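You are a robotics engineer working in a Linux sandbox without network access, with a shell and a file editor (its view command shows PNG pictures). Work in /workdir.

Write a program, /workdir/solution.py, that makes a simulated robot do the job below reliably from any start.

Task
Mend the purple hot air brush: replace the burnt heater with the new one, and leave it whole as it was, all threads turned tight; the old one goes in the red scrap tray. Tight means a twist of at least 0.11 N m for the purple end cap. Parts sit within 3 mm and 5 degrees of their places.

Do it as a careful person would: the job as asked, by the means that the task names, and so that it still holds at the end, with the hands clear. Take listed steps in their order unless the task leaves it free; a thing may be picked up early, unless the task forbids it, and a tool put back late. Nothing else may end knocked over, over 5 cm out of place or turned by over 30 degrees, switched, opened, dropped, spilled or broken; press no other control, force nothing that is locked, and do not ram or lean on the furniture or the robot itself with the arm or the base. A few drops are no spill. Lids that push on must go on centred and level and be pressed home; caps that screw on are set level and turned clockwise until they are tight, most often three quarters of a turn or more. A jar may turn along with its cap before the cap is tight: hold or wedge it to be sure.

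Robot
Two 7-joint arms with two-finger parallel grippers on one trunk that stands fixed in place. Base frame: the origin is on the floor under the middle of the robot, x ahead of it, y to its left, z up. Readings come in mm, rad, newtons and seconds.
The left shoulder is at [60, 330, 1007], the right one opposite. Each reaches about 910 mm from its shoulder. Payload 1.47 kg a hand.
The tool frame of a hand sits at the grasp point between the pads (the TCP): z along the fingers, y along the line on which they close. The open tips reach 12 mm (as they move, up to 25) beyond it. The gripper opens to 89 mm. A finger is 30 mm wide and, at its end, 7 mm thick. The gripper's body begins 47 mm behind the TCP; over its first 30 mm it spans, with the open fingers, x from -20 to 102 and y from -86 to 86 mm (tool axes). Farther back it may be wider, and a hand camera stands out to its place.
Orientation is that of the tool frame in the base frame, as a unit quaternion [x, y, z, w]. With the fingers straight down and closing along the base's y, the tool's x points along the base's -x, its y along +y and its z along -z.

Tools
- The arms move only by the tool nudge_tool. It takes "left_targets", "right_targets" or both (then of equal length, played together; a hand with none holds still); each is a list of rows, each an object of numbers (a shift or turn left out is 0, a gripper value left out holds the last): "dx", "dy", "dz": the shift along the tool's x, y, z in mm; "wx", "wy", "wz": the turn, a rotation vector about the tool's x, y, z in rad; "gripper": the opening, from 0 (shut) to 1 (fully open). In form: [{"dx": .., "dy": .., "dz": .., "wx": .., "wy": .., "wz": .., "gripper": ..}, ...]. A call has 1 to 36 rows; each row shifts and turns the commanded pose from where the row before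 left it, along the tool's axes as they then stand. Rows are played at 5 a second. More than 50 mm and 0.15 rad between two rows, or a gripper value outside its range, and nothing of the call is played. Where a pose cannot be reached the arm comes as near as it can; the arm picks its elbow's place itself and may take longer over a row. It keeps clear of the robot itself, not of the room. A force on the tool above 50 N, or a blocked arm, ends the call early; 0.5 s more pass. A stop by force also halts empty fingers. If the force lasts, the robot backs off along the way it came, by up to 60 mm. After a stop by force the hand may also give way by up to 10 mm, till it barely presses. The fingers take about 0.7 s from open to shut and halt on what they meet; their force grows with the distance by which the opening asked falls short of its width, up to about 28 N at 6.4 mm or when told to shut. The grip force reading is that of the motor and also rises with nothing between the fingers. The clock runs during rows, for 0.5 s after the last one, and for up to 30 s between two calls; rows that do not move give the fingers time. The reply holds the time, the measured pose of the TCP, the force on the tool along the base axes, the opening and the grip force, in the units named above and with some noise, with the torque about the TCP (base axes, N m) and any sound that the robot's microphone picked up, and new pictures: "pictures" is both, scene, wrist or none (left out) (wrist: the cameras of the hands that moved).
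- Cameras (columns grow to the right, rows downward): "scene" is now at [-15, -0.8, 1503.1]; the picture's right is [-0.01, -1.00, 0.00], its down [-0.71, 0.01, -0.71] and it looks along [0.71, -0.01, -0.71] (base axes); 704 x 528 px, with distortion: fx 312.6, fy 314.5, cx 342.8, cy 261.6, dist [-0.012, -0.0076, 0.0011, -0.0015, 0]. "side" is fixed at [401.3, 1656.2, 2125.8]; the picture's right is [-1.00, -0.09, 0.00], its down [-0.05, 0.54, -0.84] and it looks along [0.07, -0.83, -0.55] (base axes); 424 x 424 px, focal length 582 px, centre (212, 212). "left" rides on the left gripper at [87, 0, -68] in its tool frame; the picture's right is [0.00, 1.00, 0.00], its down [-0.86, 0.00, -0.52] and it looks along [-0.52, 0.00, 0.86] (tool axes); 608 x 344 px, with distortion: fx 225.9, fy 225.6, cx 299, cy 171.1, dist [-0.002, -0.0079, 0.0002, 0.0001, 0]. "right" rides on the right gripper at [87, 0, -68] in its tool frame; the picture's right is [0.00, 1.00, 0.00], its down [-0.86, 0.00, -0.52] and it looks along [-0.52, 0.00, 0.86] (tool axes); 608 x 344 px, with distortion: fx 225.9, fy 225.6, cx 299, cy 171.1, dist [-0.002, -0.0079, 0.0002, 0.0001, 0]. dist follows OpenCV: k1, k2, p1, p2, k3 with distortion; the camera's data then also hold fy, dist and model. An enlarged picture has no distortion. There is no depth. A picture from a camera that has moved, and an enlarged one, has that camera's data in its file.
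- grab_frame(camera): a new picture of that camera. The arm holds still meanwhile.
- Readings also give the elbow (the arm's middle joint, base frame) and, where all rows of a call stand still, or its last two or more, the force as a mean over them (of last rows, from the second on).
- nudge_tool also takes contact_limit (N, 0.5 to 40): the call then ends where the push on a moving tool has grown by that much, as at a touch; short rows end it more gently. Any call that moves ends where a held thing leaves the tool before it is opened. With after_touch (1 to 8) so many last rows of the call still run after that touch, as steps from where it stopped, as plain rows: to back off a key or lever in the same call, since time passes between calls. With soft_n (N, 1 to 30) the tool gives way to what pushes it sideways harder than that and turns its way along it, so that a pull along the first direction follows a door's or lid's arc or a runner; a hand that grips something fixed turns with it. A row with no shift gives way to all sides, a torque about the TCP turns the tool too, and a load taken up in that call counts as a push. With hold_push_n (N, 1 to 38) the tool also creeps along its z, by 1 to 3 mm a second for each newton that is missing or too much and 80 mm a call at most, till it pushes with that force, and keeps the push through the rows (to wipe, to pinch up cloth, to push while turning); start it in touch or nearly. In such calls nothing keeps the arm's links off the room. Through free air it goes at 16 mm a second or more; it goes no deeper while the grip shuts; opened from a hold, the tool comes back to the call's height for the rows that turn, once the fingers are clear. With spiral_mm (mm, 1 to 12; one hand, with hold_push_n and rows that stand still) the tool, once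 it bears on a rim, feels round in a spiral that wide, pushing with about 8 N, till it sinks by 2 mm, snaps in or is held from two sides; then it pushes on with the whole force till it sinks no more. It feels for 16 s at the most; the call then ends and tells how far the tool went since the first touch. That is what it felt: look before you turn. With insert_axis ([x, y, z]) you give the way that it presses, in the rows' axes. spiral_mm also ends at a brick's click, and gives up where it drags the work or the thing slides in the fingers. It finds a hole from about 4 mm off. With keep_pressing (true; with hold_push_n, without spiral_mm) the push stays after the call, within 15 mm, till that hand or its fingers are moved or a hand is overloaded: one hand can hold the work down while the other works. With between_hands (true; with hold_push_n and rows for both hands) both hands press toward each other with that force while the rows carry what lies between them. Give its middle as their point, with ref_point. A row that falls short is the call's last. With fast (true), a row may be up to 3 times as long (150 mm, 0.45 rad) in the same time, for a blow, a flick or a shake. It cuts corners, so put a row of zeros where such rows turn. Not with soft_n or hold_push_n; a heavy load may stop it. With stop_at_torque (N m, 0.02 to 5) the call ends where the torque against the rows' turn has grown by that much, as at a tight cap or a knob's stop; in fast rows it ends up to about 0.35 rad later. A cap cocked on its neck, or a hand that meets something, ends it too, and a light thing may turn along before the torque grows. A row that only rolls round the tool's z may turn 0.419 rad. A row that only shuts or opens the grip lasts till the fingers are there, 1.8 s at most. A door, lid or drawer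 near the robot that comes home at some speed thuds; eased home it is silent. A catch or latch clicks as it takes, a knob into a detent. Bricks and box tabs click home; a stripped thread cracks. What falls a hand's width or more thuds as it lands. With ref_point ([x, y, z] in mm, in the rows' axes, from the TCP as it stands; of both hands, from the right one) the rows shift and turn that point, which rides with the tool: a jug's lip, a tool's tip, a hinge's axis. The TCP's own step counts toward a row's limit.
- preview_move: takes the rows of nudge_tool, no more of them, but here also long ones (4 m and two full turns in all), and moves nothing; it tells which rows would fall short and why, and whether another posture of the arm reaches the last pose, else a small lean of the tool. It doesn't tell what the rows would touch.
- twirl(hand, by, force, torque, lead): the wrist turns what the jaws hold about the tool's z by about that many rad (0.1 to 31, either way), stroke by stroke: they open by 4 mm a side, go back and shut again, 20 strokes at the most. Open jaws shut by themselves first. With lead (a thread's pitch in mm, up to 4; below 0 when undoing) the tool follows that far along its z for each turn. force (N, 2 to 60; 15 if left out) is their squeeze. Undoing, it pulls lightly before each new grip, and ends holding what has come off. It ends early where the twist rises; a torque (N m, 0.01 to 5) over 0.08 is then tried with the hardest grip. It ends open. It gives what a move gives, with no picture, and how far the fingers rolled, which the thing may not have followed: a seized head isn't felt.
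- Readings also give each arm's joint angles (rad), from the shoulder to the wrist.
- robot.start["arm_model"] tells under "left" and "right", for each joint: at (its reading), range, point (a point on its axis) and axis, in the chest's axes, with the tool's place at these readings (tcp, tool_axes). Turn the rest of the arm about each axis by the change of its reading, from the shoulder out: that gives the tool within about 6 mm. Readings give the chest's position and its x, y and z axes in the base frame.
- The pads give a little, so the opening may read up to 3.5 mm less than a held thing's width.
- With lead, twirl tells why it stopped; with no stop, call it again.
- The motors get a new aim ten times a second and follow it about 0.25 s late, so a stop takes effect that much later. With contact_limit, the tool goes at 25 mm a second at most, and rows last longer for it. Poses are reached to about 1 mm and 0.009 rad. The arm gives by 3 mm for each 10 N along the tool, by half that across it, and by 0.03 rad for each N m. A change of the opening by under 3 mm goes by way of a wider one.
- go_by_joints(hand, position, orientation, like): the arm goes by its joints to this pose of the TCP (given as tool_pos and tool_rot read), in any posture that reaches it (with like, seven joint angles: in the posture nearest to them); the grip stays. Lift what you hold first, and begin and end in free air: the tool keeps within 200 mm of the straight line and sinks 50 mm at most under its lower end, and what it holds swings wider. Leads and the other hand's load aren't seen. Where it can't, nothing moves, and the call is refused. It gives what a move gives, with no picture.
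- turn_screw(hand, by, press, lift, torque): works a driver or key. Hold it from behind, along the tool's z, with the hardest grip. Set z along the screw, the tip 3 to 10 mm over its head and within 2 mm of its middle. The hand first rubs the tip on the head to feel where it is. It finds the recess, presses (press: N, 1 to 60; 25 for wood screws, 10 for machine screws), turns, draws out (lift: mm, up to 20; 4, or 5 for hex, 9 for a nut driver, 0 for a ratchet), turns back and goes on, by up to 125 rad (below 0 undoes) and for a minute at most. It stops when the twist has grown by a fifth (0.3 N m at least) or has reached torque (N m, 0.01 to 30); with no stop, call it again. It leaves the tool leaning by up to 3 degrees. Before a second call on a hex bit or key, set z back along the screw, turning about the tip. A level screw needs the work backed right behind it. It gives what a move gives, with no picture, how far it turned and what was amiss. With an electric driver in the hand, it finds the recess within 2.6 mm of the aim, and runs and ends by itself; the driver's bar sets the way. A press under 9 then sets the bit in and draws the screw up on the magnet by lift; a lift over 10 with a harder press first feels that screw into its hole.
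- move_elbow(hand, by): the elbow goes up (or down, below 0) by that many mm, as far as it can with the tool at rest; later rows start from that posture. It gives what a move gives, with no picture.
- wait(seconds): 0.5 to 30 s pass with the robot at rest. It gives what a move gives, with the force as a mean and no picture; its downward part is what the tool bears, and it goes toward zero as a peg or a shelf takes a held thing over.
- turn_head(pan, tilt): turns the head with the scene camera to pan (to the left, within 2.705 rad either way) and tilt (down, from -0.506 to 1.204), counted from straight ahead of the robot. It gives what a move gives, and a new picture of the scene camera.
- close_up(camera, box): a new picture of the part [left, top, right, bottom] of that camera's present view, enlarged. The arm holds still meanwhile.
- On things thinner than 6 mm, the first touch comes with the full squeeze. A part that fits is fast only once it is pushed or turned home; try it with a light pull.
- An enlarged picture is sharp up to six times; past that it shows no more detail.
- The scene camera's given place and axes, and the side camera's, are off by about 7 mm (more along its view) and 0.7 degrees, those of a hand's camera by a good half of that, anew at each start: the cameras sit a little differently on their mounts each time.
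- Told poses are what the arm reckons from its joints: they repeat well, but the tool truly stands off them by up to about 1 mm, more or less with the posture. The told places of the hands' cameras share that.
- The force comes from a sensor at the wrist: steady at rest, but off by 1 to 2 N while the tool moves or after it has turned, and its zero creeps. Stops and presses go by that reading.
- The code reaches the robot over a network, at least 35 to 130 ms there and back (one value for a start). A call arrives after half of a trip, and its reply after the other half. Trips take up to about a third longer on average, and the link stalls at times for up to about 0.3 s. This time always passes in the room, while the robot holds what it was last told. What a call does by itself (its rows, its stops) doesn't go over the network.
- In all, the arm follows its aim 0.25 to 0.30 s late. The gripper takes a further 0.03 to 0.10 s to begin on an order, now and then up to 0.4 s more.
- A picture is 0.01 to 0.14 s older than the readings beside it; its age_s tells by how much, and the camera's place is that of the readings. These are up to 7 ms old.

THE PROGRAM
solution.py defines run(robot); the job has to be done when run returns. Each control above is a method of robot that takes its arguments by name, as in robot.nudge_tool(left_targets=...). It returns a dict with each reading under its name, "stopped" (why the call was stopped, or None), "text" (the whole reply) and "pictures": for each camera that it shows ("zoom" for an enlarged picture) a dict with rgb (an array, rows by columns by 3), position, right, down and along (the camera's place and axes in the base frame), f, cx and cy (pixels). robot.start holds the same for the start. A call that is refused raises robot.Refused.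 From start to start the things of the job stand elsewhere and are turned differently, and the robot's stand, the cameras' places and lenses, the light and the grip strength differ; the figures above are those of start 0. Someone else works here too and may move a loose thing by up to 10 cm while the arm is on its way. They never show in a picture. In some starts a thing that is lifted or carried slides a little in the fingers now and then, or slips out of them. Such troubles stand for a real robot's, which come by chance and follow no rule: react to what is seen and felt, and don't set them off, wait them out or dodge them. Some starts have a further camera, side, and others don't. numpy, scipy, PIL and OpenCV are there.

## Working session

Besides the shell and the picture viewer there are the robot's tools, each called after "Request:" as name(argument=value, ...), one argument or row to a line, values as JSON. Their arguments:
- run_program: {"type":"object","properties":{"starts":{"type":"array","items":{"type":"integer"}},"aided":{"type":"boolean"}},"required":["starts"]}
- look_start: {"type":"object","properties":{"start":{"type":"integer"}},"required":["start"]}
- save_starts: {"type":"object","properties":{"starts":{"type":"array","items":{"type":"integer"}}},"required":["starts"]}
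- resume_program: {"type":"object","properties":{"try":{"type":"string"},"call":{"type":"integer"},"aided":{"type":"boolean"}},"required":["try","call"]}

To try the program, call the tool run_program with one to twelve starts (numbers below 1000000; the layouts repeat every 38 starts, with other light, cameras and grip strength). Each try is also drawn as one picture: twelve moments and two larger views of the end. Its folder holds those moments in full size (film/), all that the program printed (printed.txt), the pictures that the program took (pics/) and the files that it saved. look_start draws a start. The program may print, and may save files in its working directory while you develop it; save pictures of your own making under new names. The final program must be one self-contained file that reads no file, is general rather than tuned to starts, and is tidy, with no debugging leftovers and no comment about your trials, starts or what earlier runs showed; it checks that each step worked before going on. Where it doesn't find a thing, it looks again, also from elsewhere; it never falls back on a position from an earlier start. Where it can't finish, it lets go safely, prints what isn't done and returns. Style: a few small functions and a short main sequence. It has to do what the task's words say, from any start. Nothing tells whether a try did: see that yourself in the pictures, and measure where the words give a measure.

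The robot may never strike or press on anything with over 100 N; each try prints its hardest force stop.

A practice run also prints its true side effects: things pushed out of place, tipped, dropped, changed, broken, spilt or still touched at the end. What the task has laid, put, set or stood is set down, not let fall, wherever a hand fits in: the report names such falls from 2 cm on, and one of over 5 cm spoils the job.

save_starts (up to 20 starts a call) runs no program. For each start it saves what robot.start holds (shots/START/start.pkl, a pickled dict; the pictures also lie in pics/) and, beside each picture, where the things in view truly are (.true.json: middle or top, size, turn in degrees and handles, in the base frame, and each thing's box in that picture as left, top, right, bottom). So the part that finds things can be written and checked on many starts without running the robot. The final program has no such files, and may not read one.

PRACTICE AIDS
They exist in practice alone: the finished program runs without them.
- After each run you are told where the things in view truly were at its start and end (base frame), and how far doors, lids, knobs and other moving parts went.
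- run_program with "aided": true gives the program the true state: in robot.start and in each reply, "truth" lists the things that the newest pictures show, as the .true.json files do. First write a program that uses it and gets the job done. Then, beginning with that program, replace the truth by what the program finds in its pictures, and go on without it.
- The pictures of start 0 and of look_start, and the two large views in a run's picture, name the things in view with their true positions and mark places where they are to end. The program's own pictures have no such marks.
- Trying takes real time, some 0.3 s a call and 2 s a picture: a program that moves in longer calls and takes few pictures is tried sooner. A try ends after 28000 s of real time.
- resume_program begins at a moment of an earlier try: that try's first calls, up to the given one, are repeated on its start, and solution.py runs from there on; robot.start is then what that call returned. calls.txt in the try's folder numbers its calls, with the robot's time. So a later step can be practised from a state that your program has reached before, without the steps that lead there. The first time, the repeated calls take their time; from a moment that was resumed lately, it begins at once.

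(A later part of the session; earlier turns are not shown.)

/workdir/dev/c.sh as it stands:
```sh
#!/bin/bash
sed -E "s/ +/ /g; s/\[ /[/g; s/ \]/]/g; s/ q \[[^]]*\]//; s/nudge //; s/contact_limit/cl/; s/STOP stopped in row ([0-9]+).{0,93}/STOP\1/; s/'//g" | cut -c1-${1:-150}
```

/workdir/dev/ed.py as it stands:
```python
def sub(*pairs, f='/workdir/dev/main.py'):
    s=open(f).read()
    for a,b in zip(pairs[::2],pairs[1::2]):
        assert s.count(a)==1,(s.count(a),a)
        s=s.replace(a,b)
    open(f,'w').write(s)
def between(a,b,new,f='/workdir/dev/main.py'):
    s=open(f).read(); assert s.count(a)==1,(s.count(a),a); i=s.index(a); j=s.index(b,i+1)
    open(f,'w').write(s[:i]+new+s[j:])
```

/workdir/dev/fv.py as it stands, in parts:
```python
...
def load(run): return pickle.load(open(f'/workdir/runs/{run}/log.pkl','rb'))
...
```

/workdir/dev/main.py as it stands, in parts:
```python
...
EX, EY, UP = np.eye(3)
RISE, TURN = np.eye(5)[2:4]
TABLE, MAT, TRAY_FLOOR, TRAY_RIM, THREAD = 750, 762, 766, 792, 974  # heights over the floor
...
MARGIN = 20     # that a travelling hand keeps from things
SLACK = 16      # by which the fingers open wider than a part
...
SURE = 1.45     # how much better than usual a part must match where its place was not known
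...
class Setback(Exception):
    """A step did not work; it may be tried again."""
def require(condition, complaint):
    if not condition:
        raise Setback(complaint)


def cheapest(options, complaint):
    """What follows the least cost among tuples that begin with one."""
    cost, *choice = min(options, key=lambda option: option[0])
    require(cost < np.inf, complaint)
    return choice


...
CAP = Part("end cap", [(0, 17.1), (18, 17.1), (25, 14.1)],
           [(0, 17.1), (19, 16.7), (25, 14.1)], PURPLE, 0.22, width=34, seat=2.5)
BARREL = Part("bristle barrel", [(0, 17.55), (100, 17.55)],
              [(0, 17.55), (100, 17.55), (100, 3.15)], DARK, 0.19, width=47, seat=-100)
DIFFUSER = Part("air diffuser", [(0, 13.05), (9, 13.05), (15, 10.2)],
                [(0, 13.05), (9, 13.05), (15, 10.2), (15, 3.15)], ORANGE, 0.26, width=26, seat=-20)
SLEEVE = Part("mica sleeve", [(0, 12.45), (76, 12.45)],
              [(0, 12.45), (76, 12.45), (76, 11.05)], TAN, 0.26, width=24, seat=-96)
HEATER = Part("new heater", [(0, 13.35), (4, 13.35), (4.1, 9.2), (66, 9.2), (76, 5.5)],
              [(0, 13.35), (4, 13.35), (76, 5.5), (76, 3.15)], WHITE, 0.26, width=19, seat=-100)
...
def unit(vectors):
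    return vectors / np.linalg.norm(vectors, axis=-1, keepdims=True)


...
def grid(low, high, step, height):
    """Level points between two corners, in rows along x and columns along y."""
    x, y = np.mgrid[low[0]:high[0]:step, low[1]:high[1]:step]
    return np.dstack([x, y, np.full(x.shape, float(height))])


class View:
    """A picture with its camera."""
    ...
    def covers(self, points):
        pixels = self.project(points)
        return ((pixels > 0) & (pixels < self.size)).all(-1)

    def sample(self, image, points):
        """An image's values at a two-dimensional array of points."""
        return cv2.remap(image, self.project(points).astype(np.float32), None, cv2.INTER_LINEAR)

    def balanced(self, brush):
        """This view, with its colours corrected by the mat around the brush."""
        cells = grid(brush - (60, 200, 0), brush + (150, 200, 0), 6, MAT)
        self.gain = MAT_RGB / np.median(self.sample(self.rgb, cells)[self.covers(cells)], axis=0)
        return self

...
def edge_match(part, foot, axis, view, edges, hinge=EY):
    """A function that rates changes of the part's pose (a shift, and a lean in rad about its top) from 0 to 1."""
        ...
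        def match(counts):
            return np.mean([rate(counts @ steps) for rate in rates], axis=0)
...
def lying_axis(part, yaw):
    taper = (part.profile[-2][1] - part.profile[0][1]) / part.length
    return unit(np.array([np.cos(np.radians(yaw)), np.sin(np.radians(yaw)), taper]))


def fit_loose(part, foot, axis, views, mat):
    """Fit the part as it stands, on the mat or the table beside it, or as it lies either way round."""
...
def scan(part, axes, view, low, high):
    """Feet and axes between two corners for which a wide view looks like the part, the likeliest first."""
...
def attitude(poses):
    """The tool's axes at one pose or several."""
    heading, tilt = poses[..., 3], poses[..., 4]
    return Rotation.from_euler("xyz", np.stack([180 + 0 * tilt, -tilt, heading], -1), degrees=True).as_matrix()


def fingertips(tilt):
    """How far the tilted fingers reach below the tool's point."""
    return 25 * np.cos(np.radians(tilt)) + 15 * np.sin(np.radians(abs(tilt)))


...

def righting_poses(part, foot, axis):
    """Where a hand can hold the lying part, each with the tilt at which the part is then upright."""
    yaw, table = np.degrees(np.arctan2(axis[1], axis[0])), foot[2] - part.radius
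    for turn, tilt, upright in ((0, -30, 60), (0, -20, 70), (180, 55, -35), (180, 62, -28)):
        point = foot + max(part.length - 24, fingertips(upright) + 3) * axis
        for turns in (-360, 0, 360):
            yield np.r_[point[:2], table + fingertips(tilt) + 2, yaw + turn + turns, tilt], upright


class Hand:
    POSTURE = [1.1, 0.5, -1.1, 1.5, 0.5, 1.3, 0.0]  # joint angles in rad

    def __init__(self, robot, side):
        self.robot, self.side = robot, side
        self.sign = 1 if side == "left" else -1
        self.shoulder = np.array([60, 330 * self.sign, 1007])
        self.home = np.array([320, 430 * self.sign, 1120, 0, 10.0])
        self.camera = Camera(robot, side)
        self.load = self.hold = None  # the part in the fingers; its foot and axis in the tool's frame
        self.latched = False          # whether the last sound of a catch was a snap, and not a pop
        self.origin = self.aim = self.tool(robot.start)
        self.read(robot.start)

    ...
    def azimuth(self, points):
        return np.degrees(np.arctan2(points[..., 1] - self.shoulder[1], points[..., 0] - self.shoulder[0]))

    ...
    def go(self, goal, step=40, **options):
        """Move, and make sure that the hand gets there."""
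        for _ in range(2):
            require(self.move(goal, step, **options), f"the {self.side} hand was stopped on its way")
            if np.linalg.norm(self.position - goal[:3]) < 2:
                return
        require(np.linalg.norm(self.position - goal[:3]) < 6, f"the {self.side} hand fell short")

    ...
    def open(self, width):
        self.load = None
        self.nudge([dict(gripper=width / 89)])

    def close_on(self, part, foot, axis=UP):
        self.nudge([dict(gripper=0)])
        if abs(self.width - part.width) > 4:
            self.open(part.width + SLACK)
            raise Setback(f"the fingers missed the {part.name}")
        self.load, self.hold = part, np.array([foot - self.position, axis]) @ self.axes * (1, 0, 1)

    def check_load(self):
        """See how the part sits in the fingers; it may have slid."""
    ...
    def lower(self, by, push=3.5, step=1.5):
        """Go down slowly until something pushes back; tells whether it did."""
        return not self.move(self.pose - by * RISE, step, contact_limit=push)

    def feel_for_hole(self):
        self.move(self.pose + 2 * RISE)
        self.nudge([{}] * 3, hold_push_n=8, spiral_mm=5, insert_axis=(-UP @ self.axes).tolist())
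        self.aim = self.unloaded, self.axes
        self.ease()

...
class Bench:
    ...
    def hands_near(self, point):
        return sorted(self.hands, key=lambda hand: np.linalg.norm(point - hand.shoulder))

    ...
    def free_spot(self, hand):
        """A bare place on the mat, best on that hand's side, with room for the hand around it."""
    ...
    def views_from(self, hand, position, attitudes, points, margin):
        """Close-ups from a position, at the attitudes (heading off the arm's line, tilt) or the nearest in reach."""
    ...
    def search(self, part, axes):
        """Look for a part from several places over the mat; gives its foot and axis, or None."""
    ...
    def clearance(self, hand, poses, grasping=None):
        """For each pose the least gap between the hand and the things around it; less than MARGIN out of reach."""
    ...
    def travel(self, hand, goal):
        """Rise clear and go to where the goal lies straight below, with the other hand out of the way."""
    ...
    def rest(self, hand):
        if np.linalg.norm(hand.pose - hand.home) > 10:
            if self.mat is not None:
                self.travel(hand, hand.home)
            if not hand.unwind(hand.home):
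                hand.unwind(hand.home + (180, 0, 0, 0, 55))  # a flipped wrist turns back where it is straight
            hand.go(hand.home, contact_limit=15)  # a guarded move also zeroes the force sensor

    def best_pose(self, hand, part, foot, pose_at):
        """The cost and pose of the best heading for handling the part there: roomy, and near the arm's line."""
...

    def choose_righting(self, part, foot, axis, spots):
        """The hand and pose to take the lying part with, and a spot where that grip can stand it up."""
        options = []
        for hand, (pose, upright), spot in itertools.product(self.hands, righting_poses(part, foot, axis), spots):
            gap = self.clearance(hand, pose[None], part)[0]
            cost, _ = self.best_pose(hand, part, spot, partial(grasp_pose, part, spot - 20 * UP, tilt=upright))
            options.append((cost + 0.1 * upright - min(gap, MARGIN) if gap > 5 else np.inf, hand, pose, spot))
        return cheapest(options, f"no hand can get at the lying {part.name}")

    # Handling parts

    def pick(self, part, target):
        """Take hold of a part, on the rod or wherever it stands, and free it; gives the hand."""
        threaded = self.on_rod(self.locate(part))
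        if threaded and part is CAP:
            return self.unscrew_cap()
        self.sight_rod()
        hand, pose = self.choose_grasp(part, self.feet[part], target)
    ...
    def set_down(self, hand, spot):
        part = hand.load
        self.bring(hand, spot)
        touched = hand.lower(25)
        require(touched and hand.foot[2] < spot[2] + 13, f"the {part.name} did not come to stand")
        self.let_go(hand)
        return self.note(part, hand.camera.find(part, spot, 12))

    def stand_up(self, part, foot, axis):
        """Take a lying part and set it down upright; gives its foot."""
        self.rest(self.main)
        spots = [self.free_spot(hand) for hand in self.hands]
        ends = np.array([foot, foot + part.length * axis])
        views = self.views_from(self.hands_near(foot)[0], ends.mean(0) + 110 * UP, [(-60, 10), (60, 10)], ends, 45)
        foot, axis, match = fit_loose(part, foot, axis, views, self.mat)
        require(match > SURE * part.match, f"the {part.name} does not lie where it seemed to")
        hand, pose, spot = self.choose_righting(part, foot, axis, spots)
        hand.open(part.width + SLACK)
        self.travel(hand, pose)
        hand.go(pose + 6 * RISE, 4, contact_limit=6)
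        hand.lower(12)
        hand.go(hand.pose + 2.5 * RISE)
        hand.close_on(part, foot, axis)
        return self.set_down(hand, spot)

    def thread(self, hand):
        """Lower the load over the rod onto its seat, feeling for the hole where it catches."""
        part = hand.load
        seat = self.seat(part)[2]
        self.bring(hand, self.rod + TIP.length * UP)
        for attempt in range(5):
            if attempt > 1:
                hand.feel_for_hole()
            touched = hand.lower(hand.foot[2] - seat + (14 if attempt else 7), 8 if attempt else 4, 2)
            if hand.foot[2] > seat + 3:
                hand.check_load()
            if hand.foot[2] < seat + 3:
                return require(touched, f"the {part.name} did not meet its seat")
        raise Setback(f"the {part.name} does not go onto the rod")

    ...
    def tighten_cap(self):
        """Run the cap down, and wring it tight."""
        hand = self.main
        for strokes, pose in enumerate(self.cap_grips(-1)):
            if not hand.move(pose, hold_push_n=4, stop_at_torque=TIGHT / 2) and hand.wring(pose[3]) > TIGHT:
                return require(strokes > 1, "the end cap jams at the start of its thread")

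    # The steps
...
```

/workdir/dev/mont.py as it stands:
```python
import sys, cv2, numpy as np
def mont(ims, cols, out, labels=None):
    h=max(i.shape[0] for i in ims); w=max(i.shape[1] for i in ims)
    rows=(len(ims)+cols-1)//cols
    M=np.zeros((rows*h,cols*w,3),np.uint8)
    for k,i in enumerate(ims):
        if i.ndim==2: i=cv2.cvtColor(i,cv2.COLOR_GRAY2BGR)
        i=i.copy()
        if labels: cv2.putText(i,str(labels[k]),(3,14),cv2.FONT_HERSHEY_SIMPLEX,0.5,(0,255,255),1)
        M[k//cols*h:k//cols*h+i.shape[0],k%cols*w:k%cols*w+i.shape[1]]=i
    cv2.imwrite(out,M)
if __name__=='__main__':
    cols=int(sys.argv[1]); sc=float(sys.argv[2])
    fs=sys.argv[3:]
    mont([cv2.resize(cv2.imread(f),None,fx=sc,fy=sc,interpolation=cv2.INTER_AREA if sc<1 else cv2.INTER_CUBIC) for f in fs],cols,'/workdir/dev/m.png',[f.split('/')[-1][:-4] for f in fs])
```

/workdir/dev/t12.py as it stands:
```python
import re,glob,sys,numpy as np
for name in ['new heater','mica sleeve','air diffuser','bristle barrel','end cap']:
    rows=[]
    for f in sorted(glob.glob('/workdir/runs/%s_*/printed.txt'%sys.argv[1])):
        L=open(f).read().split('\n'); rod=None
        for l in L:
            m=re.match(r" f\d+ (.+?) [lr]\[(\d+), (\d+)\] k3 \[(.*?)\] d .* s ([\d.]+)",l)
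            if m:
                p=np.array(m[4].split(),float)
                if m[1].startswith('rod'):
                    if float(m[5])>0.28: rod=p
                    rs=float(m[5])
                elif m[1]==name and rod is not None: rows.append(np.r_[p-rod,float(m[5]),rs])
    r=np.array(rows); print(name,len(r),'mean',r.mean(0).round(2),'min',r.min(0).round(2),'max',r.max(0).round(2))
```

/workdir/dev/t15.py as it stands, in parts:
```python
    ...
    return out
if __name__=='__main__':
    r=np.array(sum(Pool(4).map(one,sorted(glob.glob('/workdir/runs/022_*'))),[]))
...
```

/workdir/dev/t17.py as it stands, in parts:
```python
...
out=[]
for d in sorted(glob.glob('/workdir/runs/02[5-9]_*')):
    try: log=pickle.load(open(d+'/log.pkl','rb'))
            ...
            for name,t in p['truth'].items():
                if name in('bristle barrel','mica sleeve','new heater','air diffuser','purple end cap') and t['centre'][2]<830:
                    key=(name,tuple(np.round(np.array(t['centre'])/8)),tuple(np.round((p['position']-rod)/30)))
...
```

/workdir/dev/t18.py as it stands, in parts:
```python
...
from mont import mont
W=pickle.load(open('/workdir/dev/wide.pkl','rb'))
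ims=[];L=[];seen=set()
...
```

View /workdir/dev/m.png

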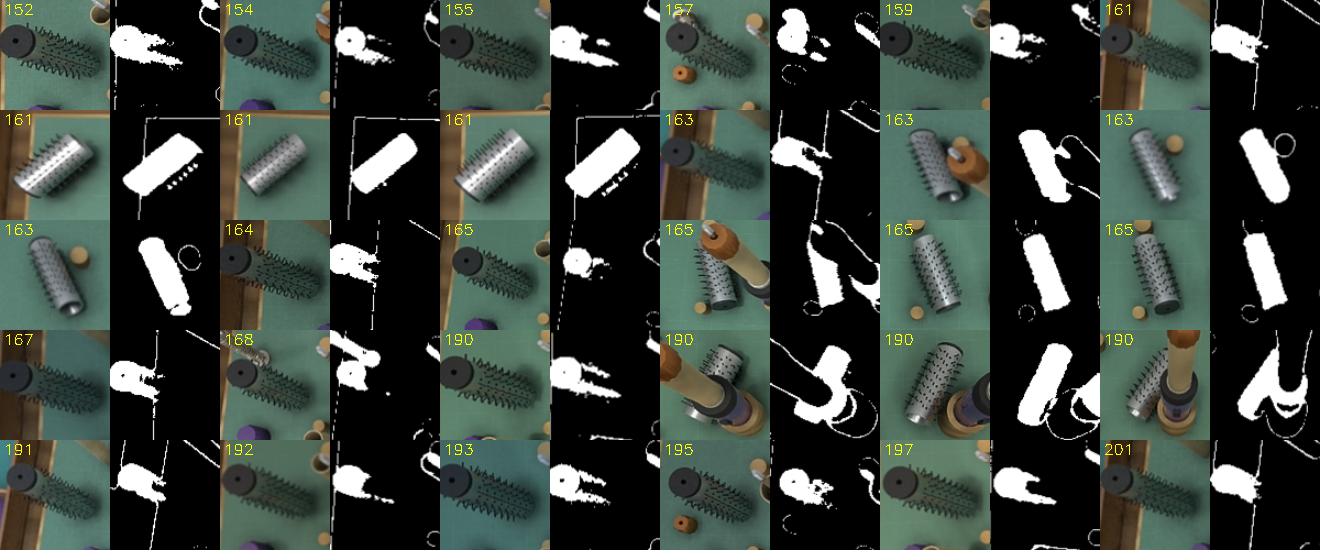

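```bash
cd /workdir && for s in 159 161; do grep -B9 -m1 "fingers missed" runs/025_start$s/printed.txt | dev/c.sh 150; echo; done; grep -B12 -m1 "sleeve is not on its seat" runs/025_start161/printed.txt | dev/c.sh 150; echo;  grep -B6 -m1 "sleeve did not meet" runs/025_start165/printed.txt | dev/c.sh 150; echo; grep -B22 -m1 "does not go onto" runs/026_start197/printed.txt | dev/c.sh 150;
```

```text
 f62 new heater l[70, 71] k4 [520.8 15. 774.] d [-1.1 0.4 -1.5] lean 0.3 s 0.61 err [0.6 -0.4 -1.1] tilt 93 yaw 14.0
 f63 new heater l[70, 71] k4 [542.9 -55.7 772.2] d [-0.1 2.6 -3.3] lean 2.5 s 0.25 err [-0.3 1.3 -2.8] tilt 93 yaw 14.0
 m[466.9] l n1 [532.4 -20.8 895.5 23.3 9.8] F [0. 0.1 0.1] Tz 0.0 w 35.2 
 m[470.5] l n15 [534.9 -34.3 893.7 -73.3 -19.9] F [-0.3 0.1 0.4] Tz -0.01 w 35.2 
 m[476.1] l n25 {cl: 6} [534.5 -34.1 797. -73.1 -19.9] F [-0.1 0.1 -0.1] Tz 0.0 w 35.2 
 m[478.1] l n9 {cl: 3.5} [534.2 -34. 790.1 -73.3 -19.9] F [-0.1 0.1 0.8] Tz 0.0 w 35.2 STOP8i 
 m[478.9] l n1 [534.2 -33.8 792. -73.1 -19.9] F [0.1 -0.1 0.3] Tz 0.01 w 35.2 
 m[484.5] l n1 [538. -32.8 793. -73.2 -19.9] F [4.7 0.5 -0.3] Tz 0.05 w 23.2 
 m[485.9] l n1 [538.1 -32.8 793. -73.1 -20.] F [-0.1 0. 0.4] Tz -0.01 w 34.4 
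Setback: the fingers missed the new heater.

 m[1117.2] l n1 [500.7 447.4 895.4 75.1 10.] F [0. -0.4 0.] Tz 0.0 w 62.8 
 m[1121.5] l n10 [504.9 502.6 897. 10.3 14.4] F [-0.2 -0.2 -0.2] Tz 0.01 w 62.8 
 m[1123.5] l n7 [494.4 513.5 907. -10.7 52.8] F [0.5 0.2 -0.5] Tz -0.02 w 62.8 
 m[1124.9] l n2 [490.3 457.9 886.1 0.1 55.] F [0.3 0.1 -0.1] Tz -0.02 w 62.8 
 m[1129.9] l n22 {cl: 6} [491.2 457.5 799.8 0.2 54.9] F [0.1 0.1 0.1] Tz -0.01 w 62.8 
 m[1132.4] l n9 {cl: 3.5} [491.1 458.1 787.1 0.2 55.] F [0.1 0.2 -0.4] Tz -0.02 w 62.8 
 m[1133.2] l n1 [490.8 458.1 790. 0.2 54.9] F [0.2 0.3 0.] Tz -0.04 w 62.8 
 m[1134.4] l n1 [491.3 459.4 790.4 1.1 55.1] F [0.4 2.8 2.3] Tz 0.45 w 6.0 
 m[1135.7] l n1 [491.1 458.2 789.8 0.6 55.1] F [-0.1 0.2 -0.1] Tz -0.03 w 62.8 
Setback: the fingers missed the bristle barrel.

 f115 mica sleeve l[123] k4 [580.8 131.1 962.1] d [13.9 -4.8 6.2] lean 8.3 s 0.35 err [8.3 -2.6 5.6] tilt 179 yaw 51.0
 m[795.7] l n1 [565.7 136.8 1030. -20.7 20.4] F [0. 0.1 -0.6] Tz -0.02 w 24.8 
 m[805.1] l n3 {hold_push_n: 8, spiral_mm: 5} [563.1 132.7 956.3 -20.4 20.3] F [0.2 -0.2 0.1] Tz 0.01 w 24.8 STOP3h [the left tool went since the firs
 m[805.9] l n1 [563.1 132.7 956.3 -20.4 20.3] F [-0.1 -0.2 0.1] Tz 0.01 w 24.8 
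 m[807.5] l n9 {cl: 8} [563.3 132.4 956.2 -20.3 20.4] F [-0.3 0.3 0.6] Tz -0.01 w 24.8 STOP5i 
 m[808.5] l n1 [563.3 132.4 956.1 -20.3 20.3] F [-0.1 0.1 0.2] Tz -0.01 w 40.0 
 m[810.3] l n6 [563.4 133. 1034.6 -20.3 20.4] F [0.2 0.4 -0.1] Tz -0.03 w 40.0 
 m[811.6] l n1 [563.4 133. 1034.6 -20.3 20.4] F [0.1 0.2 0.2] Tz -0.02 w 80.0 
 m[814.2] l n10 [567.4 139.8 1050.2 -80.5 -0.] F [0.1 -0.1 0.2] Tz 0.0 w 80.0 
 m[818.7] l n18 [567.7 140.1 1049.9 39.6 -0.] F [0.1 0.1 0.3] Tz 0.0 w 80.0 
 f116 rods thread l[124, 125] k3 [564.1 133.6 976.7] d [-3.8 -6.4 -3.5] lean 0.0 s 0.27 
 f117 mica sleeve l[124, 125] k3 [564.7 130.8 884.7] d [-3.1 -9.1 -3.5] lean 0.0 s 0.56 err [-0.3 -1.2 -0.3] tilt 179 yaw 51.0
Setback: the mica sleeve is not on its seat.

 f98 mica sleeve l[107] k2 [668.8 87.9 956.4] d [-1.2 -0.8 0.] lean 0.0 s 0.33 err [-0.2 -1.1 -0.6] tilt 179 yaw 93.0
 f99 mica sleeve l[107] k4 [682.4 83.9 960.5] d [12.4 -4.8 4.1] lean 9.1 s 0.32 err [7.8 -2.9 3.] tilt 179 yaw 93.0
 m[735.0] l n1 [669.3 88.4 1032.3 -21.5 20.2] F [0.1 0. -0.3] Tz -0.01 w 24.4 
 m[744.4] l n3 {hold_push_n: 8, spiral_mm: 5} [667.1 86.2 958.8 -21.5 20.4] F [0.1 0. 0.] Tz 0.0 w 24.4 STOP3h [the left tool went since the first tou
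 m[745.2] l n1 [667.1 86.2 958.8 -21.5 20.4] F [-0.4 -0.2 0.3] Tz 0.01 w 24.4 
 m[746.2] l n2 {cl: 8} [667.3 86.1 958.8 -21.6 20.5] F [-1. 0.3 4.] Tz 0.01 w 24.4 
Setback: the mica sleeve did not meet its seat.

 f50 new heater l[59] k4 [569.1 90.3 878.5] d [-0.5 0.1 -2.3] lean 0.7 s 0.53 err [-0.5 0.5 -0.5] tilt 1 yaw 153.0
 m[459.1] l n9 {cl: 8} [568.5 90.8 955. -25.5 20.4] F [0.6 0.1 1.1] Tz -0.01 w 18.0 STOP5i 
 f51 new heater l[60] k2 [569.4 90.4 880.9] d [-0.2 0.1 -0.] lean 0.0 s 0.51 err [0.3 -0.5 1.9] tilt 1 yaw 153.0
 f52 new heater l[60] k4 [568.8 90.5 878.5] d [-0.8 0.3 -2.4] lean 0.7 s 0.53 err [-0.8 -0.2 -0.5] tilt 1 yaw 153.0
 m[460.1] l n1 [568.2 91. 955.1 -25.6 20.3] F [3.4 -0.7 -3.4] Tz -0.03 w 18.0 
 m[477.3] l n3 {hold_push_n: 8, spiral_mm: 5} [569.2 88.2 955.1 -26.4 19.9] F [2.6 8.5 6.8] Tz -0.02 w 18.0 [the left tool went since the first touch:
 m[478.1] l n1 [568.7 88.5 955.5 -26.9 20.2] F [3.2 0.3 -0.8] Tz 0.02 w 18.0 
 m[479.4] l n9 {cl: 8} [568.9 88.9 955.5 -26.7 20.1] F [2.5 1.4 -0.5] Tz -0.03 w 18.5 STOP4i 
 f53 new heater l[61] k2 [569.4 88.3 881.4] d [0.1 -0.1 -0.] lean 0.0 s 0.46 err [0.5 -0.6 1.4] tilt 1 yaw 153.0
 f54 new heater l[61] k4 [568.8 88.7 879.2] d [-0.5 0.3 -2.2] lean 0.4 s 0.48 err [-0.3 -0.1 -0.8] tilt 1 yaw 153.0
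 m[480.4] l n1 [568.8 88.9 955.5 -26.6 20.1] F [3.2 1.7 -2.8] Tz -0.03 w 18.5 
 m[497.6] l n3 {hold_push_n: 8, spiral_mm: 5} [570.2 88.2 955.6 -24.7 19.3] F [-2.5 3.4 10.2] Tz -0.03 w 18.0 [the left tool went since the first touc
 m[498.4] l n1 [569.4 88.6 955.5 -24.9 19.6] F [6. -2.2 -1.5] Tz -0.04 w 18.0 
 m[499.9] l n9 {cl: 8} [568.7 89.2 955.7 -25. 19.5] F [2.7 -0.8 -0.3] Tz -0.01 w 18.0 STOP5i 
 f55 new heater l[62] k2 [568.7 89.4 881.6] d [0.2 0.5 -0.] lean 0.0 s 0.46 err [0.2 0.4 1.6] tilt 1 yaw 155.0
 f56 new heater l[62] k4 [568.5 89.4 879.2] d [-0.1 0.5 -2.4] lean 1.3 s 0.51 err [-0.8 0.7 -0.8] tilt 1 yaw 155.0
 m[500.9] l n1 [568.1 89.8 955.6 -24.7 19.5] F [4.5 -1.9 -3.3] Tz 0.03 w 18.0 
 m[518.1] l n3 {hold_push_n: 8, spiral_mm: 5} [570. 87.4 955.6 -26.5 18.6] F [1.9 7.6 6.7] Tz 0.02 w 18.0 [the left tool went since the first touch: [
 m[518.9] l n1 [569.2 87.5 955.8 -26.7 19.] F [3.7 0.5 0.2] Tz 0.03 w 18.0 
 m[520.4] l n10 {cl: 8} [569.2 87.9 955.8 -26.9 19.] F [2.4 1.1 0.4] Tz -0.01 w 18.0 STOP5i 
 f57 new heater l[63] k2 [568.6 88.8 881.7] d [-0. 0.5 0.] lean 0.0 s 0.44 err [0.2 0.4 1.7] tilt 1 yaw 154.0
 f58 new heater l[63] k4 [568.5 88.6 878.9] d [-0.1 0.3 -2.8] lean 1.8 s 0.49 err [-0.9 0.8 -1.1] tilt 1 yaw 154.0
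Setback: the new heater does not go onto the rod.
```

```bash
cd /workdir && for s in 197 201; do n=$(grep -n -m1 "does not go onto" runs/026_start$s/printed.txt | cut -d: -f1); head -$n runs/026_start$s/printed.txt | grep "rod's" | tail -2 | dev/c.sh 100;  head -$n runs/026_start$s/printed.txt | tac | awk '{print} /^S.*thread/{exit}' | tac | head -12 | tail -8 | dev/c.sh 170; tail -n +$n runs/026_start$s/printed.txt | grep "rod's" | head -3 | dev/c.sh 100; echo; done; grep -B14 -m1 "end cap is not where" runs/026_start201/printed.txt | dev/c.sh 150 | tail -5
```

```text
 f38 rods thread l[46, 47] k3 [569. 90. 977.7] d [-0.2 0. -2.6] lean 0.0 s 0.48 
 f44 rods thread l[54, 55] k3 [568.8 90.5 977.6] d [-0.2 0.5 -2.] lean 0.0 s 0.51 
 f47 new heater l[58] k2 [569.4 90.3 1007.5] d [0.7 -0.1 -0.] lean 0.0 s 0.43 err [0.4 -0.9 1.5] tilt 0 yaw 153.0
 f48 new heater l[58] k4 [569.2 90.3 1005.9] d [0.5 -0.1 -1.6] lean 0.6 s 0.44 err [-0.1 -0.7 -0.1] tilt 0 yaw 153.0
 m[442.9] l n1 [568.6 90.2 1081.6 -25. 20.2] F [-0.1 -0.1 -0.3] Tz 0.01 w 18.0 
 m[444.5] l n4 {cl: 5} [568.3 90.4 1068.3 -25.5 20.2] F [0.1 -0.3 -0.3] Tz 0.01 w 18.0 
 m[452.3] l n36 {cl: 4} [568.5 90.6 995.7 -25.7 20.2] F [-0.1 0. -0.2] Tz 0.0 w 18.0 
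 m[457.3] l n26 {cl: 4} [568.4 90.5 954.9 -25.5 20.4] F [0.2 0.1 1.] Tz 0.0 w 18.0 STOP23 [heard: snap]
 f49 new heater l[59] k2 [569.6 90.2 880.8] d [-0.1 -0. -0.] lean 0.0 s 0.51 err [0.4 0.1 1.8] tilt 1 yaw 153.0
 f50 new heater l[59] k4 [569.1 90.3 878.5] d [-0.5 0.1 -2.3] lean 0.7 s 0.53 err [-0.5 0.5 -0.5] tilt 1 yaw 153.0
 f59 rods thread l[64, 65] k3 [567.6 87.6 980.] d [-1.2 -2.9 0.4] lean 0.0 s 0.46 
 f72 rods thread l[72, 73] k3 [565.6 88.8 980.5] d [-2. 1.2 -1.5] lean 0.0 s 0.48 
 f85 rods thread l[80, 81] k3 [565.4 89.7 981.4] d [-0.2 0.8 -1.] lean 0.0 s 0.51 

 f37 rods thread l[46, 47] k3 [668.7 193.2 977.8] d [-1.7 1. -2.] lean 0.0 s 0.52 
 f43 rods thread l[54, 55] k3 [669.3 192.4 978.6] d [0.6 -0.8 -1.2] lean 0.0 s 0.49 
 f46 new heater l[58] k2 [669.9 192.4 1007.8] d [0.6 0.7 0.] lean 0.0 s 0.37 err [1.9 0.3 2.8] tilt 1 yaw 23.0
 f47 new heater l[58] k4 [662.8 193.3 998.2] d [-6.5 1.6 -9.6] lean 0.4 s 0.31 err [-5. 1.1 -6.8] tilt 1 yaw 23.0
 m[482.2] l n1 [669.8 191.4 1080.8 -12.6 20.3] F [0. -0.2 -0.2] Tz 0.01 w 18.0 
 m[483.7] l n4 {cl: 5} [669.6 192.5 1067.3 -12.6 20.3] F [0. 0.4 -0.1] Tz -0.03 w 18.0 
 m[492.4] l n36 {cl: 4} [669.2 192. 994.9 -12.5 20.5] F [1.5 -1.8 -0.7] Tz 0.02 w 18.0 
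 m[497.4] l n26 {cl: 4} [669.6 191.3 955.3 -12.4 20.4] F [1.9 -2.3 0.3] Tz -0.01 w 18.0 STOP22 [heard: snap]
 f48 new heater l[59] k2 [669.7 191.9 882.4] d [-0. 1. -0.] lean 0.0 s 0.44 err [1.5 0.2 2.4] tilt 2 yaw 23.0
 f49 new heater l[59] k4 [667.1 191.7 870.1] d [-2.6 0.8 -12.3] lean 3.3 s 0.43 err [1. -0.5 -10.] tilt 2 yaw 23.0
 f58 rods thread l[64, 65] k3 [669. 187.2 980.] d [-0.3 -5.3 -0.6] lean 0.0 s 0.49 
 f71 rods thread l[72, 73] k3 [672.2 186.4 980.4] d [3.2 -0.8 -1.6] lean 0.0 s 0.50 
 f82 rods thread l[79, 80] k3 [667.7 187.1 981.] d [-4.5 0.7 -1.4] lean 0.0 s 0.48 

 m[1040.0] l n7 [624.7 370.1 895.2 -12.7 -0.1] F [0.2 0.2 0.1] Tz 0.0 w 49.6 
 f131 end cap l[126] k2 [624.7 370.6 762.] d [-0.6 0.4 0.] lean 0.0 s 0.41 err [0.7 0.6 0.5] tilt 0 yaw 44.0
 m[1046.2] l n27 {cl: 6} [625. 371.3 789.2 -12.5 -0.1] F [0.1 -0.1 -0.1] Tz 0.0 w 49.6 
 f132 end cap l[127] k2 [630.6 377.2 762.] d [6. 6.6 0.] lean 0.0 s 0.09 err [-49.4 44.2 0.5] tilt 0 yaw 41.0
Setback: the end cap is not where it should be.
```

```bash
cd /workdir && cat > dev/t19.py <<'E'
"""height over the seat at the first touch in thread"""
import re,sys,glob,numpy as np,collections
SEAT={'end cap':2.5,'bristle barrel':-100,'air diffuser':-20,'mica sleeve':-96,'new heater':-100}
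R=collections.defaultdict(list)
for run in sys.argv[1:]:
  for d in sorted(glob.glob(f'/workdir/runs/{run}_*')):
    rod=None; st=None; z=None
    for l in open(d+'/printed.txt'):
        f=re.match(r" f\d+ (.+?) [lrs]\[.*?\] k(\d) \[(.*?)\] d .* s ([\d.]+)",l)
        m=re.search(r"\[([-\d. ]+)\] F \[",l)
        if m: z=float(m[1].split()[2])
        if f and f[1].startswith('rod') and float(f[4])>.28: rod=float(f[3].split()[2])
        if l.startswith('S['): st='go' if ' thread ' in l else None
        if st=='go' and f and f[2]=='2': part=f[1]; off=z-float(f[3].split()[2]); st='low'
        if st=='low' and m and "'contact_limit': 4" in l and 'STOP' in l:
            R[part].append(round(z-off-rod-SEAT[part],1)); st=None
for k,v in R.items():
    v=np.sort(v); print(k,len(v),v[:4],np.median(v),v[-8:])
E
python3 dev/t19.py 020 021 022 023 026; python3 dev/t12.py 026 | tail -8
```

```text
new heater 74 [-0.4 -0.1  0.1  0.4] 1.25 [112.  112.1 112.2 112.4 112.6 113.3 113.4 114.6]
mica sleeve 68 [-0.2  0.1  0.1  0.1] 1.1 [13.5 16.8 19.1 67.8 68.2 70.5 70.8 73. ]
air diffuser 64 [-0.9 -0.2 -0.1 -0. ] 0.8 [ 1.9  2.   3.6  4.8  5.5 18.3 27.7 31.4]
bristle barrel 64 [-0.4 -0.3 -0.2  0.2] 0.9 [  5.2   5.6   5.7   5.8  12.4  13.1 100.3 115.9]
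end cap 68 [-0.4 -0.1 -0.1 -0.1] 0.6499999999999999 [1.6 1.8 1.9 3.7 3.8 4.1 6.4 6.7]
new heater 19 mean [ -1.66  -0.79 -93.4    0.26   0.51] min [ -5.    -4.2  -99.8    0.11   0.47] max [  4.3    8.5  -84.6    0.43   0.55]
mica sleeve 10 mean [ -0.23   0.15 -95.38   0.54   0.47] min [ -1.    -1.   -96.3    0.48   0.38] max [  0.2    1.2  -95.     0.58   0.52]
air diffuser 10 mean [  0.25  -0.06 -19.28   0.43   0.55] min [ -0.1   -0.7  -19.6    0.37   0.52] max [  0.9    0.7  -19.1    0.46   0.59]
bristle barrel 16 mean [-2.000e-02  6.600e-01 -9.991e+01  3.500e-01  6.100e-01] min [  -0.5    -0.9  -106.9     0.12    0.52] max [  0.6    5.4  -97.8    0.54   0.71]
end cap 16 mean [-0.03  0.1   2.85  0.45  0.18] min [-0.9  -1.5   1.8   0.42  0.13] max [0.6  0.9  3.6  0.48 0.23]
```

```bash
cd /workdir && sed -i 's/v\[-8:\])/v[v>2].tolist())/' dev/t19.py && python3 dev/t19.py 022 023 026
```

```text
new heater 51 [-0.1  0.4  0.5  0.6] 1.2 [2.5, 3.2, 3.4, 3.8, 4.5, 4.7, 19.4, 21.2, 112.0, 112.1]
mica sleeve 46 [0.1 0.1 0.1 0.2] 1.0 [2.3, 2.6, 13.5, 16.8, 19.1]
air diffuser 46 [0.2 0.3 0.3 0.4] 0.8500000000000001 [18.3, 27.7]
bristle barrel 46 [-0.3  0.2  0.3  0.4] 0.9 [4.4, 4.6, 4.8, 4.9, 4.9, 5.2, 5.6, 5.7, 5.8]
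end cap 52 [-0.4 -0.1 -0.1  0. ] 0.6499999999999999 [6.4, 6.7]
```

```bash
cd /workdir && cp dev/main.py dev/main_v4.py && python3 - <<'E'
import sys; sys.path.insert(0,'dev')
from ed import *
between('def righting_poses(','class Hand:','''def lying_grips(part, foot, axis):
    """Poses in which a hand can hold the lying part, each with the tilt at which the part would be upright."""
    yaw, table = np.degrees(np.arctan2(axis[1], axis[0])), foot[2] - part.radius
    for half_turns, tilt in itertools.product(range(-2, 3), (-30, -20, 0, 20, 40, 55, 62)):
        upright = tilt + (-90 if half_turns % 2 else 90)
        point = foot + max(part.length - 24, fingertips(upright) + 3) * axis
        yield np.r_[point[:2], table + fingertips(tilt) + 2, yaw + 180 * half_turns, tilt], upright


''')
between('    def choose_righting(','    # Handling parts','''    def choose_righting(self, part, foot, axis, spots):
        """The hand and pose to take the lying part with, a spot for it, and whether that grip can stand it up."""
        options = []
        for hand, (pose, upright), spot in itertools.product(self.hands, lying_grips(part, foot, axis), spots):
            gap = min(self.clearance(hand, pose[None], part)[0], MARGIN)
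            cost = 0.02 * np.linalg.norm(spot - hand.shoulder) - gap if gap > 5 else np.inf
            options.append((cost + 40, hand, pose, spot, False))
            if -40 < upright < 75:
                onward, _ = self.best_pose(hand, part, spot, partial(grasp_pose, part, spot - 20 * UP, tilt=upright))
                options.append((cost + onward + 0.1 * upright, hand, pose, spot, True))
        return cheapest(options, f"no hand can get at the lying {part.name}")

''')
between('    def stand_up(','    def thread(','''    def lay_down(self, hand, spot):
        """Lay the load at a spot, along the arm's line; gives its foot and axis."""
        part, axis = hand.load, hand.hold[1]
        pose = np.r_[spot[:2], MAT + fingertips(hand.pose[4]), hand.azimuth(spot), hand.pose[4]]
        pose[:2] -= (attitude(pose) @ ((1, part.length / 2) @ hand.hold))[:2]
        self.travel(hand, pose)
        hand.touch_down(pose)
        hand.open(part.width + SLACK)
        return hand.foot, hand.axes @ axis

    def stand_up(self, part, foot, axis):
        """Take a lying part and set it down upright, after laying it in a better place if need be; gives its foot."""
        self.rest(self.main)
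        spots = [self.free_spot(hand) for hand in self.hands]
        for _ in range(2):
            ends = np.array([foot, foot + part.length * axis])
            views = self.views_from(self.hands_near(foot)[0], ends.mean(0) + 110 * UP, [(-60, 10), (60, 10)], ends, 45)
            foot, axis, match = fit_loose(part, foot, axis, views, self.mat)
            require(match > SURE * part.match, f"the {part.name} does not lie where it seemed to")
            hand, pose, spot, rightable = self.choose_righting(part, foot, axis, spots)
            hand.open(part.width + SLACK)
            self.travel(hand, pose)
            hand.touch_down(pose)
            hand.go(hand.pose + 2.5 * RISE)
            hand.close_on(part, foot, axis)
            if rightable:
                return self.set_down(hand, spot)
            foot, axis = self.lay_down(hand, spot)
        raise Setback(f"the {part.name} cannot be stood up")

''')
sub('''    def feel_for_hole(self):''','''    def touch_down(self, pose):
        """Go down to about this pose, until the hand meets the table."""
        self.go(pose + 8 * RISE, 4, contact_limit=6)
        self.lower(16)

    def feel_for_hole(self):''',
'''        self.latched = False          # whether the last sound of a catch was a snap, and not a pop''',
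'''        self.latched = False          # whether the load was heard to snap into a catch, and not to pop out again''',
'''        self.load, self.hold = part, np.array([foot - self.position, axis]) @ self.axes * (1, 0, 1)
''','''        self.load, self.latched = part, False
        self.hold = np.array([foot - self.position, axis]) @ self.axes * (1, 0, 1)
''',
'''            if hand.foot[2] > seat + 3:
                hand.check_load()''','''            if hand.latched:
                return
            if hand.foot[2] > seat + 3:
                hand.check_load()''',
'''                return require(touched, f"the {part.name} did not meet its seat")''',
'''                require(touched, f"the {part.name} did not meet its seat")
                return''',
'''                return require(strokes > 1, "the end cap jams at the start of its thread")''',
'''                require(strokes > 1, "the end cap jams at the start of its thread")
                return''')
E
cat > dev/t20.py <<'E'
"""rank of the true guess in lying scans"""
import sys,pickle,time; sys.path.insert(0,'/workdir/dev')
from main import *
import main
from multiprocessing import Pool
W=pickle.load(open('/workdir/dev/wide.pkl','rb'))
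GREY=(-40,0,0.15),(320,0.2,2)
P={'bristle barrel':replace(BARREL,colour=GREY),'mica sleeve':SLEEVE,'new heater':HEATER}
def job(o):
    part=P[o['name']]
    v=View(dict(o['pic'],rgb=cv2.imdecode(o['pic']['rgb'],1)),o['cal']).balanced(o['rod'])
    r=o['rod']*(1,1,0)+MAT*UP
    region=np.array([r+(-90-110,-300-20,0),r+(190+20,300+20,0)])
    t=time.process_time()
    g=scan(part,[lying_axis(part,y) for y in range(0,360,8)],v,*region)
    d=[np.linalg.norm((f+a*part.length/2-o['truth']['centre'])[:2]) for f,a in g]
    return o['run'],o['pic']['id'],o['name'],[int(x) for x in d[:6]],round(time.process_time()-t)
if __name__=='__main__':
    with Pool(2) as p:
        for r in p.imap(job,[o for o in W if o['truth']['tilt']>30 and o['truth']['tilt']<150 and o['name'] in sys.argv[1:]]): print(*r)
E
python3 dev/t20.py "bristle barrel" "mica sleeve"
```

```text
025_start152 83 mica sleeve [3, 2, 2, 395, 393, 366] 25
025_start152 88 mica sleeve [1, 0, 1, 51, 51, 2] 25
025_start152 93 mica sleeve [1, 0, 1, 56, 81, 102] 22
025_start154 91 mica sleeve [695, 712, 660, 704, 272, 277] 24
025_start154 96 mica sleeve [318, 263, 381, 202, 675, 709] 23
025_start154 101 mica sleeve [413, 250, 249, 345, 351, 566] 21
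025_start155 82 mica sleeve [0, 1, 1, 2, 417, 442] 21
025_start155 87 mica sleeve [0, 1, 1, 0, 372, 374] 22
025_start155 92 mica sleeve [3, 1, 1, 82, 2, 58] 22
025_start161 87 mica sleeve [1, 1, 0, 1, 363, 4] 23
025_start161 92 mica sleeve [2, 1, 0, 95, 4, 2] 23
025_start161 97 mica sleeve [1, 2, 0, 0, 234, 2] 22
025_start161 152 bristle barrel [1, 0, 3, 5, 529, 1] 14
025_start161 153 bristle barrel [2, 1, 420, 4, 10, 2] 14
025_start161 154 bristle barrel [1, 1, 1, 0, 1, 8] 13
025_start163 85 mica sleeve [1, 0, 1, 342, 367, 1] 22
025_start163 90 mica sleeve [1, 3, 1, 1, 21, 194] 22
025_start163 95 mica sleeve [3, 3, 130, 124, 165, 196] 21
025_start163 133 bristle barrel [3, 2, 3, 3, 3, 122] 13
025_start163 136 bristle barrel [525, 495, 187, 438, 436, 225] 13
025_start163 137 bristle barrel [2, 3, 3, 3, 322, 322] 13
025_start165 73 mica sleeve [3, 4, 3, 224, 367, 399] 22
025_start165 78 mica sleeve [3, 1, 3, 55, 197, 4] 21
025_start165 83 mica sleeve [3, 1, 2, 4, 230, 3] 22
025_start165 90 mica sleeve [3, 4, 2, 229, 399, 232] 23
025_start165 154 bristle barrel [36, 274, 253, 411, 400, 419] 12
025_start165 159 bristle barrel [2, 440, 4, 438, 165, 5] 12
025_start165 160 bristle barrel [247, 2, 1, 248, 339, 253] 12
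025_start168 77 mica sleeve [3, 3, 2, 2, 185, 199] 21
025_start168 82 mica sleeve [2, 1, 1, 2, 2, 1] 21
025_start168 87 mica sleeve [1, 2, 1, 288, 232, 235] 20
026_start190 114 bristle barrel [339, 20, 348, 210, 358, 53] 10
026_start190 119 bristle barrel [364, 58, 371, 363, 416, 313] 11
026_start190 123 bristle barrel [309, 278, 249, 250, 249, 23] 11
```

```bash
cd /workdir && sed -i 's/02\[5-9\]_/02[2-9]_/' dev/t17.py && python3 dev/t17.py | head -1 && cat > dev/t21.py <<'E'
import sys,pickle,time; sys.path.insert(0,'/workdir/dev')
from main import *
from multiprocessing import Pool
W=pickle.load(open('/workdir/dev/wide.pkl','rb'))
GREY=(-40,0,0.15),(320,0.2,2)
P={'bristle barrel':BARREL,'mica sleeve':SLEEVE,'new heater':HEATER,'air diffuser':DIFFUSER,'purple end cap':CAP}
def scan2(part, axes, view, low, high):
    edges, mask, found = view.edges(low, 0.5), view.mask(part.colour), []
    changes = np.array([(x, y, 0, 0) for x in range(-20, 20, 2) for y in range(-20, 20, 2)], float)
    probes = np.array([(along, aside) for aside in (-0.25, 0.25, -0.9, 0.9) for along in (0.2, 0.4, 0.6, 0.8, 0.95)])
    for axis in axes:
        for tile in grid(low, high + 20, 40, MAT + (1 - axis[2]) * part.width / 2).reshape(-1, 3):
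            points = tile + probes @ (part.length * axis, part.width * unit(np.cross(axis, view.eye - tile)))
            inside, beside = view.sample(mask, points + changes[:, None, :3]).reshape(-1, 2, 10).mean(2).T
            if inside.max() > 0.35 and view.covers(points).all():
                scores = (inside > 0.35) * (edge_match(part, tile, axis, view, edges)(changes) + 0.25 * (inside - beside))
                found.append((tile + changes[scores.argmax(), :3], axis, scores.max()))
    return sorted(found, key=lambda guess: -guess[2])
def job(o):
    ly=o['truth']['tilt']>30
    part=P[o['name']]
    if ly and part is BARREL: part=replace(part,colour=GREY)
    v=View(dict(o['pic'],rgb=cv2.imdecode(o['pic']['rgb'],1)),o['cal']).balanced(o['rod'])
    r=o['rod']*(1,1,0)+MAT*UP
    region=np.array([r+(-90-110,-300-20,0),r+(190+20,300+20,0)])
    axes=[lying_axis(part,y) for y in range(0,360,8)] if ly else [UP]
    hid=lambda f: np.linalg.norm((np.linspace(v.eye,f)-r)[:,:2],axis=1).min()<20
    oth=[np.array(t['centre']) for n,t in o['pic']['truth'].items() if n!=o['name']]
    ok=lambda f: not hid(f) and all(np.linalg.norm((f-x)[:2])>20 for x in oth)
    dist=lambda f,a: np.linalg.norm((f+a*part.length/2-o['truth']['centre'])[:2])
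    g=[x for x in scan2(part,axes,v,*region) if ok(x[0])]
    tr=max([s for f,a,s in g if dist(f,a)<8],default=0); fa=max([s for f,a,s in g if dist(f,a)>=8],default=0)
    old=None
    if not ly:
        g=[x for x in scan(part,axes,v,*region) if ok(x[0])]
        old=next((i for i,(f,a) in enumerate(g) if dist(f,a)<8),99)
    return o['run'],o['pic']['id'],o['name'],ly,hid(np.r_[o['truth']['centre'][:2],MAT]),round(tr,2),round(fa,2),old
if __name__=='__main__':
    sel=[o for o in W if (30<o['truth']['tilt']<150)==(sys.argv[1]=='ly')]
    with Pool(2) as p: R=p.map(job,sel,1)
    pickle.dump(R,open('/workdir/dev/t21.pkl','wb'))
    for n in P:
        X=[r for r in R if r[2]==n and not r[4]]
        if not X: continue
        print(n,len(X),'true',np.percentile([r[5] for r in X],[0,10,50]),'false',np.percentile([r[6] for r in X],[50,90,100]),'old rank>0:',[r[7] for r in X if r[7]])
        print('   ',[(r[0][:3]+r[0][9:],r[1],float(r[5]),float(r[6])) for r in X if r[5]<r[6]+.03])
E
python3 dev/t21.py st
```

```text
Counter({('purple end cap', False): 101, ('bristle barrel', False): 96, ('air diffuser', False): 94, ('mica sleeve', False): 84, ('new heater', False): 79, ('new heater', True): 51, ('mica sleeve', True): 22, ('bristle barrel', True): 12})multiprocessing.pool.RemoteTraceback: 
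"""
Traceback (most recent call last):
  File "/workdir/dev/t21.py", line 28, in job
    oth=[np.array(t['centre']) for n,t in o['pic']['truth'].items() if n!=o['name']]
                  ~^^^^^^^^^^
KeyError: 'centre'
"""

The above exception was the direct cause of the following exception:

Traceback (most recent call last):
  File "/workdir/dev/t21.py", line 40, in <module>
    with Pool(2) as p: R=p.map(job,sel,1)
                         ~~~~~^^^^^^^^^^^
KeyError: 'centre'
```

```bash
cd /workdir && sed -i "s/if n!=o\['name'\]\]/if n!=o['name'] and 'centre' in t]/" dev/t21.py && time python3 dev/t21.py st
```

```text
bristle barrel 96 true [0.53 0.59 0.64] false [0.41 0.47 0.51] old rank>0: []
    []
mica sleeve 68 true [0.54  0.747 0.82 ] false [0.47 0.54 0.67] old rank>0: []
    []
new heater 71 true [0.   0.61 0.77] false [0.36 0.46 0.54] old rank>0: [99, 99, 99, 99, 99]
    [('02293', 14, 0.0, 0.29), ('025165', 57, 0.0, 0.47), ('025167', 52, 0.0, 0.35), ('025167', 54, 0.0, 0.3), ('025167', 56, 0.0, 0.41)]
air diffuser 83 true [0.85 0.87 0.91] false [0.44  0.656 0.69 ] old rank>0: []
    []
purple end cap 101 true [0.   0.76 0.8 ] false [0.47 0.58 0.68] old rank>0: [99]
    [('025159', 28, 0.0, 0.0)]
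real	2m34.087s
user	5m2.687s
sys	0m2.899s
```

```bash
cd /workdir && time python3 dev/t21.py ly
```

```text
Still running in the background as job /tmp/bash_jobs.1000/aee737158441 (pid 8880).
```

```bash
cat /tmp/bash_jobs.1000/aee737158441/stdout /tmp/bash_jobs.1000/aee737158441/stderr; cd /workdir; python3 dev/fv.py 608 2 022_start93:p14 025_start165:p57 025_start167:p52 025_start154:p91
```

```text
bristle barrel 10 true [0.36  0.486 0.63 ] false [0.535 0.584 0.62 ] old rank>0: []
    [('025165', 154, 0.5, 0.56), ('026190', 123, 0.36, 0.53)]
mica sleeve 22 true [0.    0.074 0.815] false [0.56  0.608 0.62 ] old rank>0: []
    [('025154', 91, 0.0, 0.5), ('025154', 96, 0.0, 0.61), ('025154', 101, 0.0, 0.58)]
new heater 51 true [0.   0.56 0.7 ] false [0.49 0.54 0.65] old rank>0: []
    [('025157', 59, 0.0, 0.5), ('025157', 69, 0.35, 0.43), ('026200', 32, 0.0, 0.47), ('026200', 34, 0.0, 0.45), ('026200', 35, 0.0, 0.49)]

real	9m44.217s
user	19m18.084s
sys	0m0.513s
```

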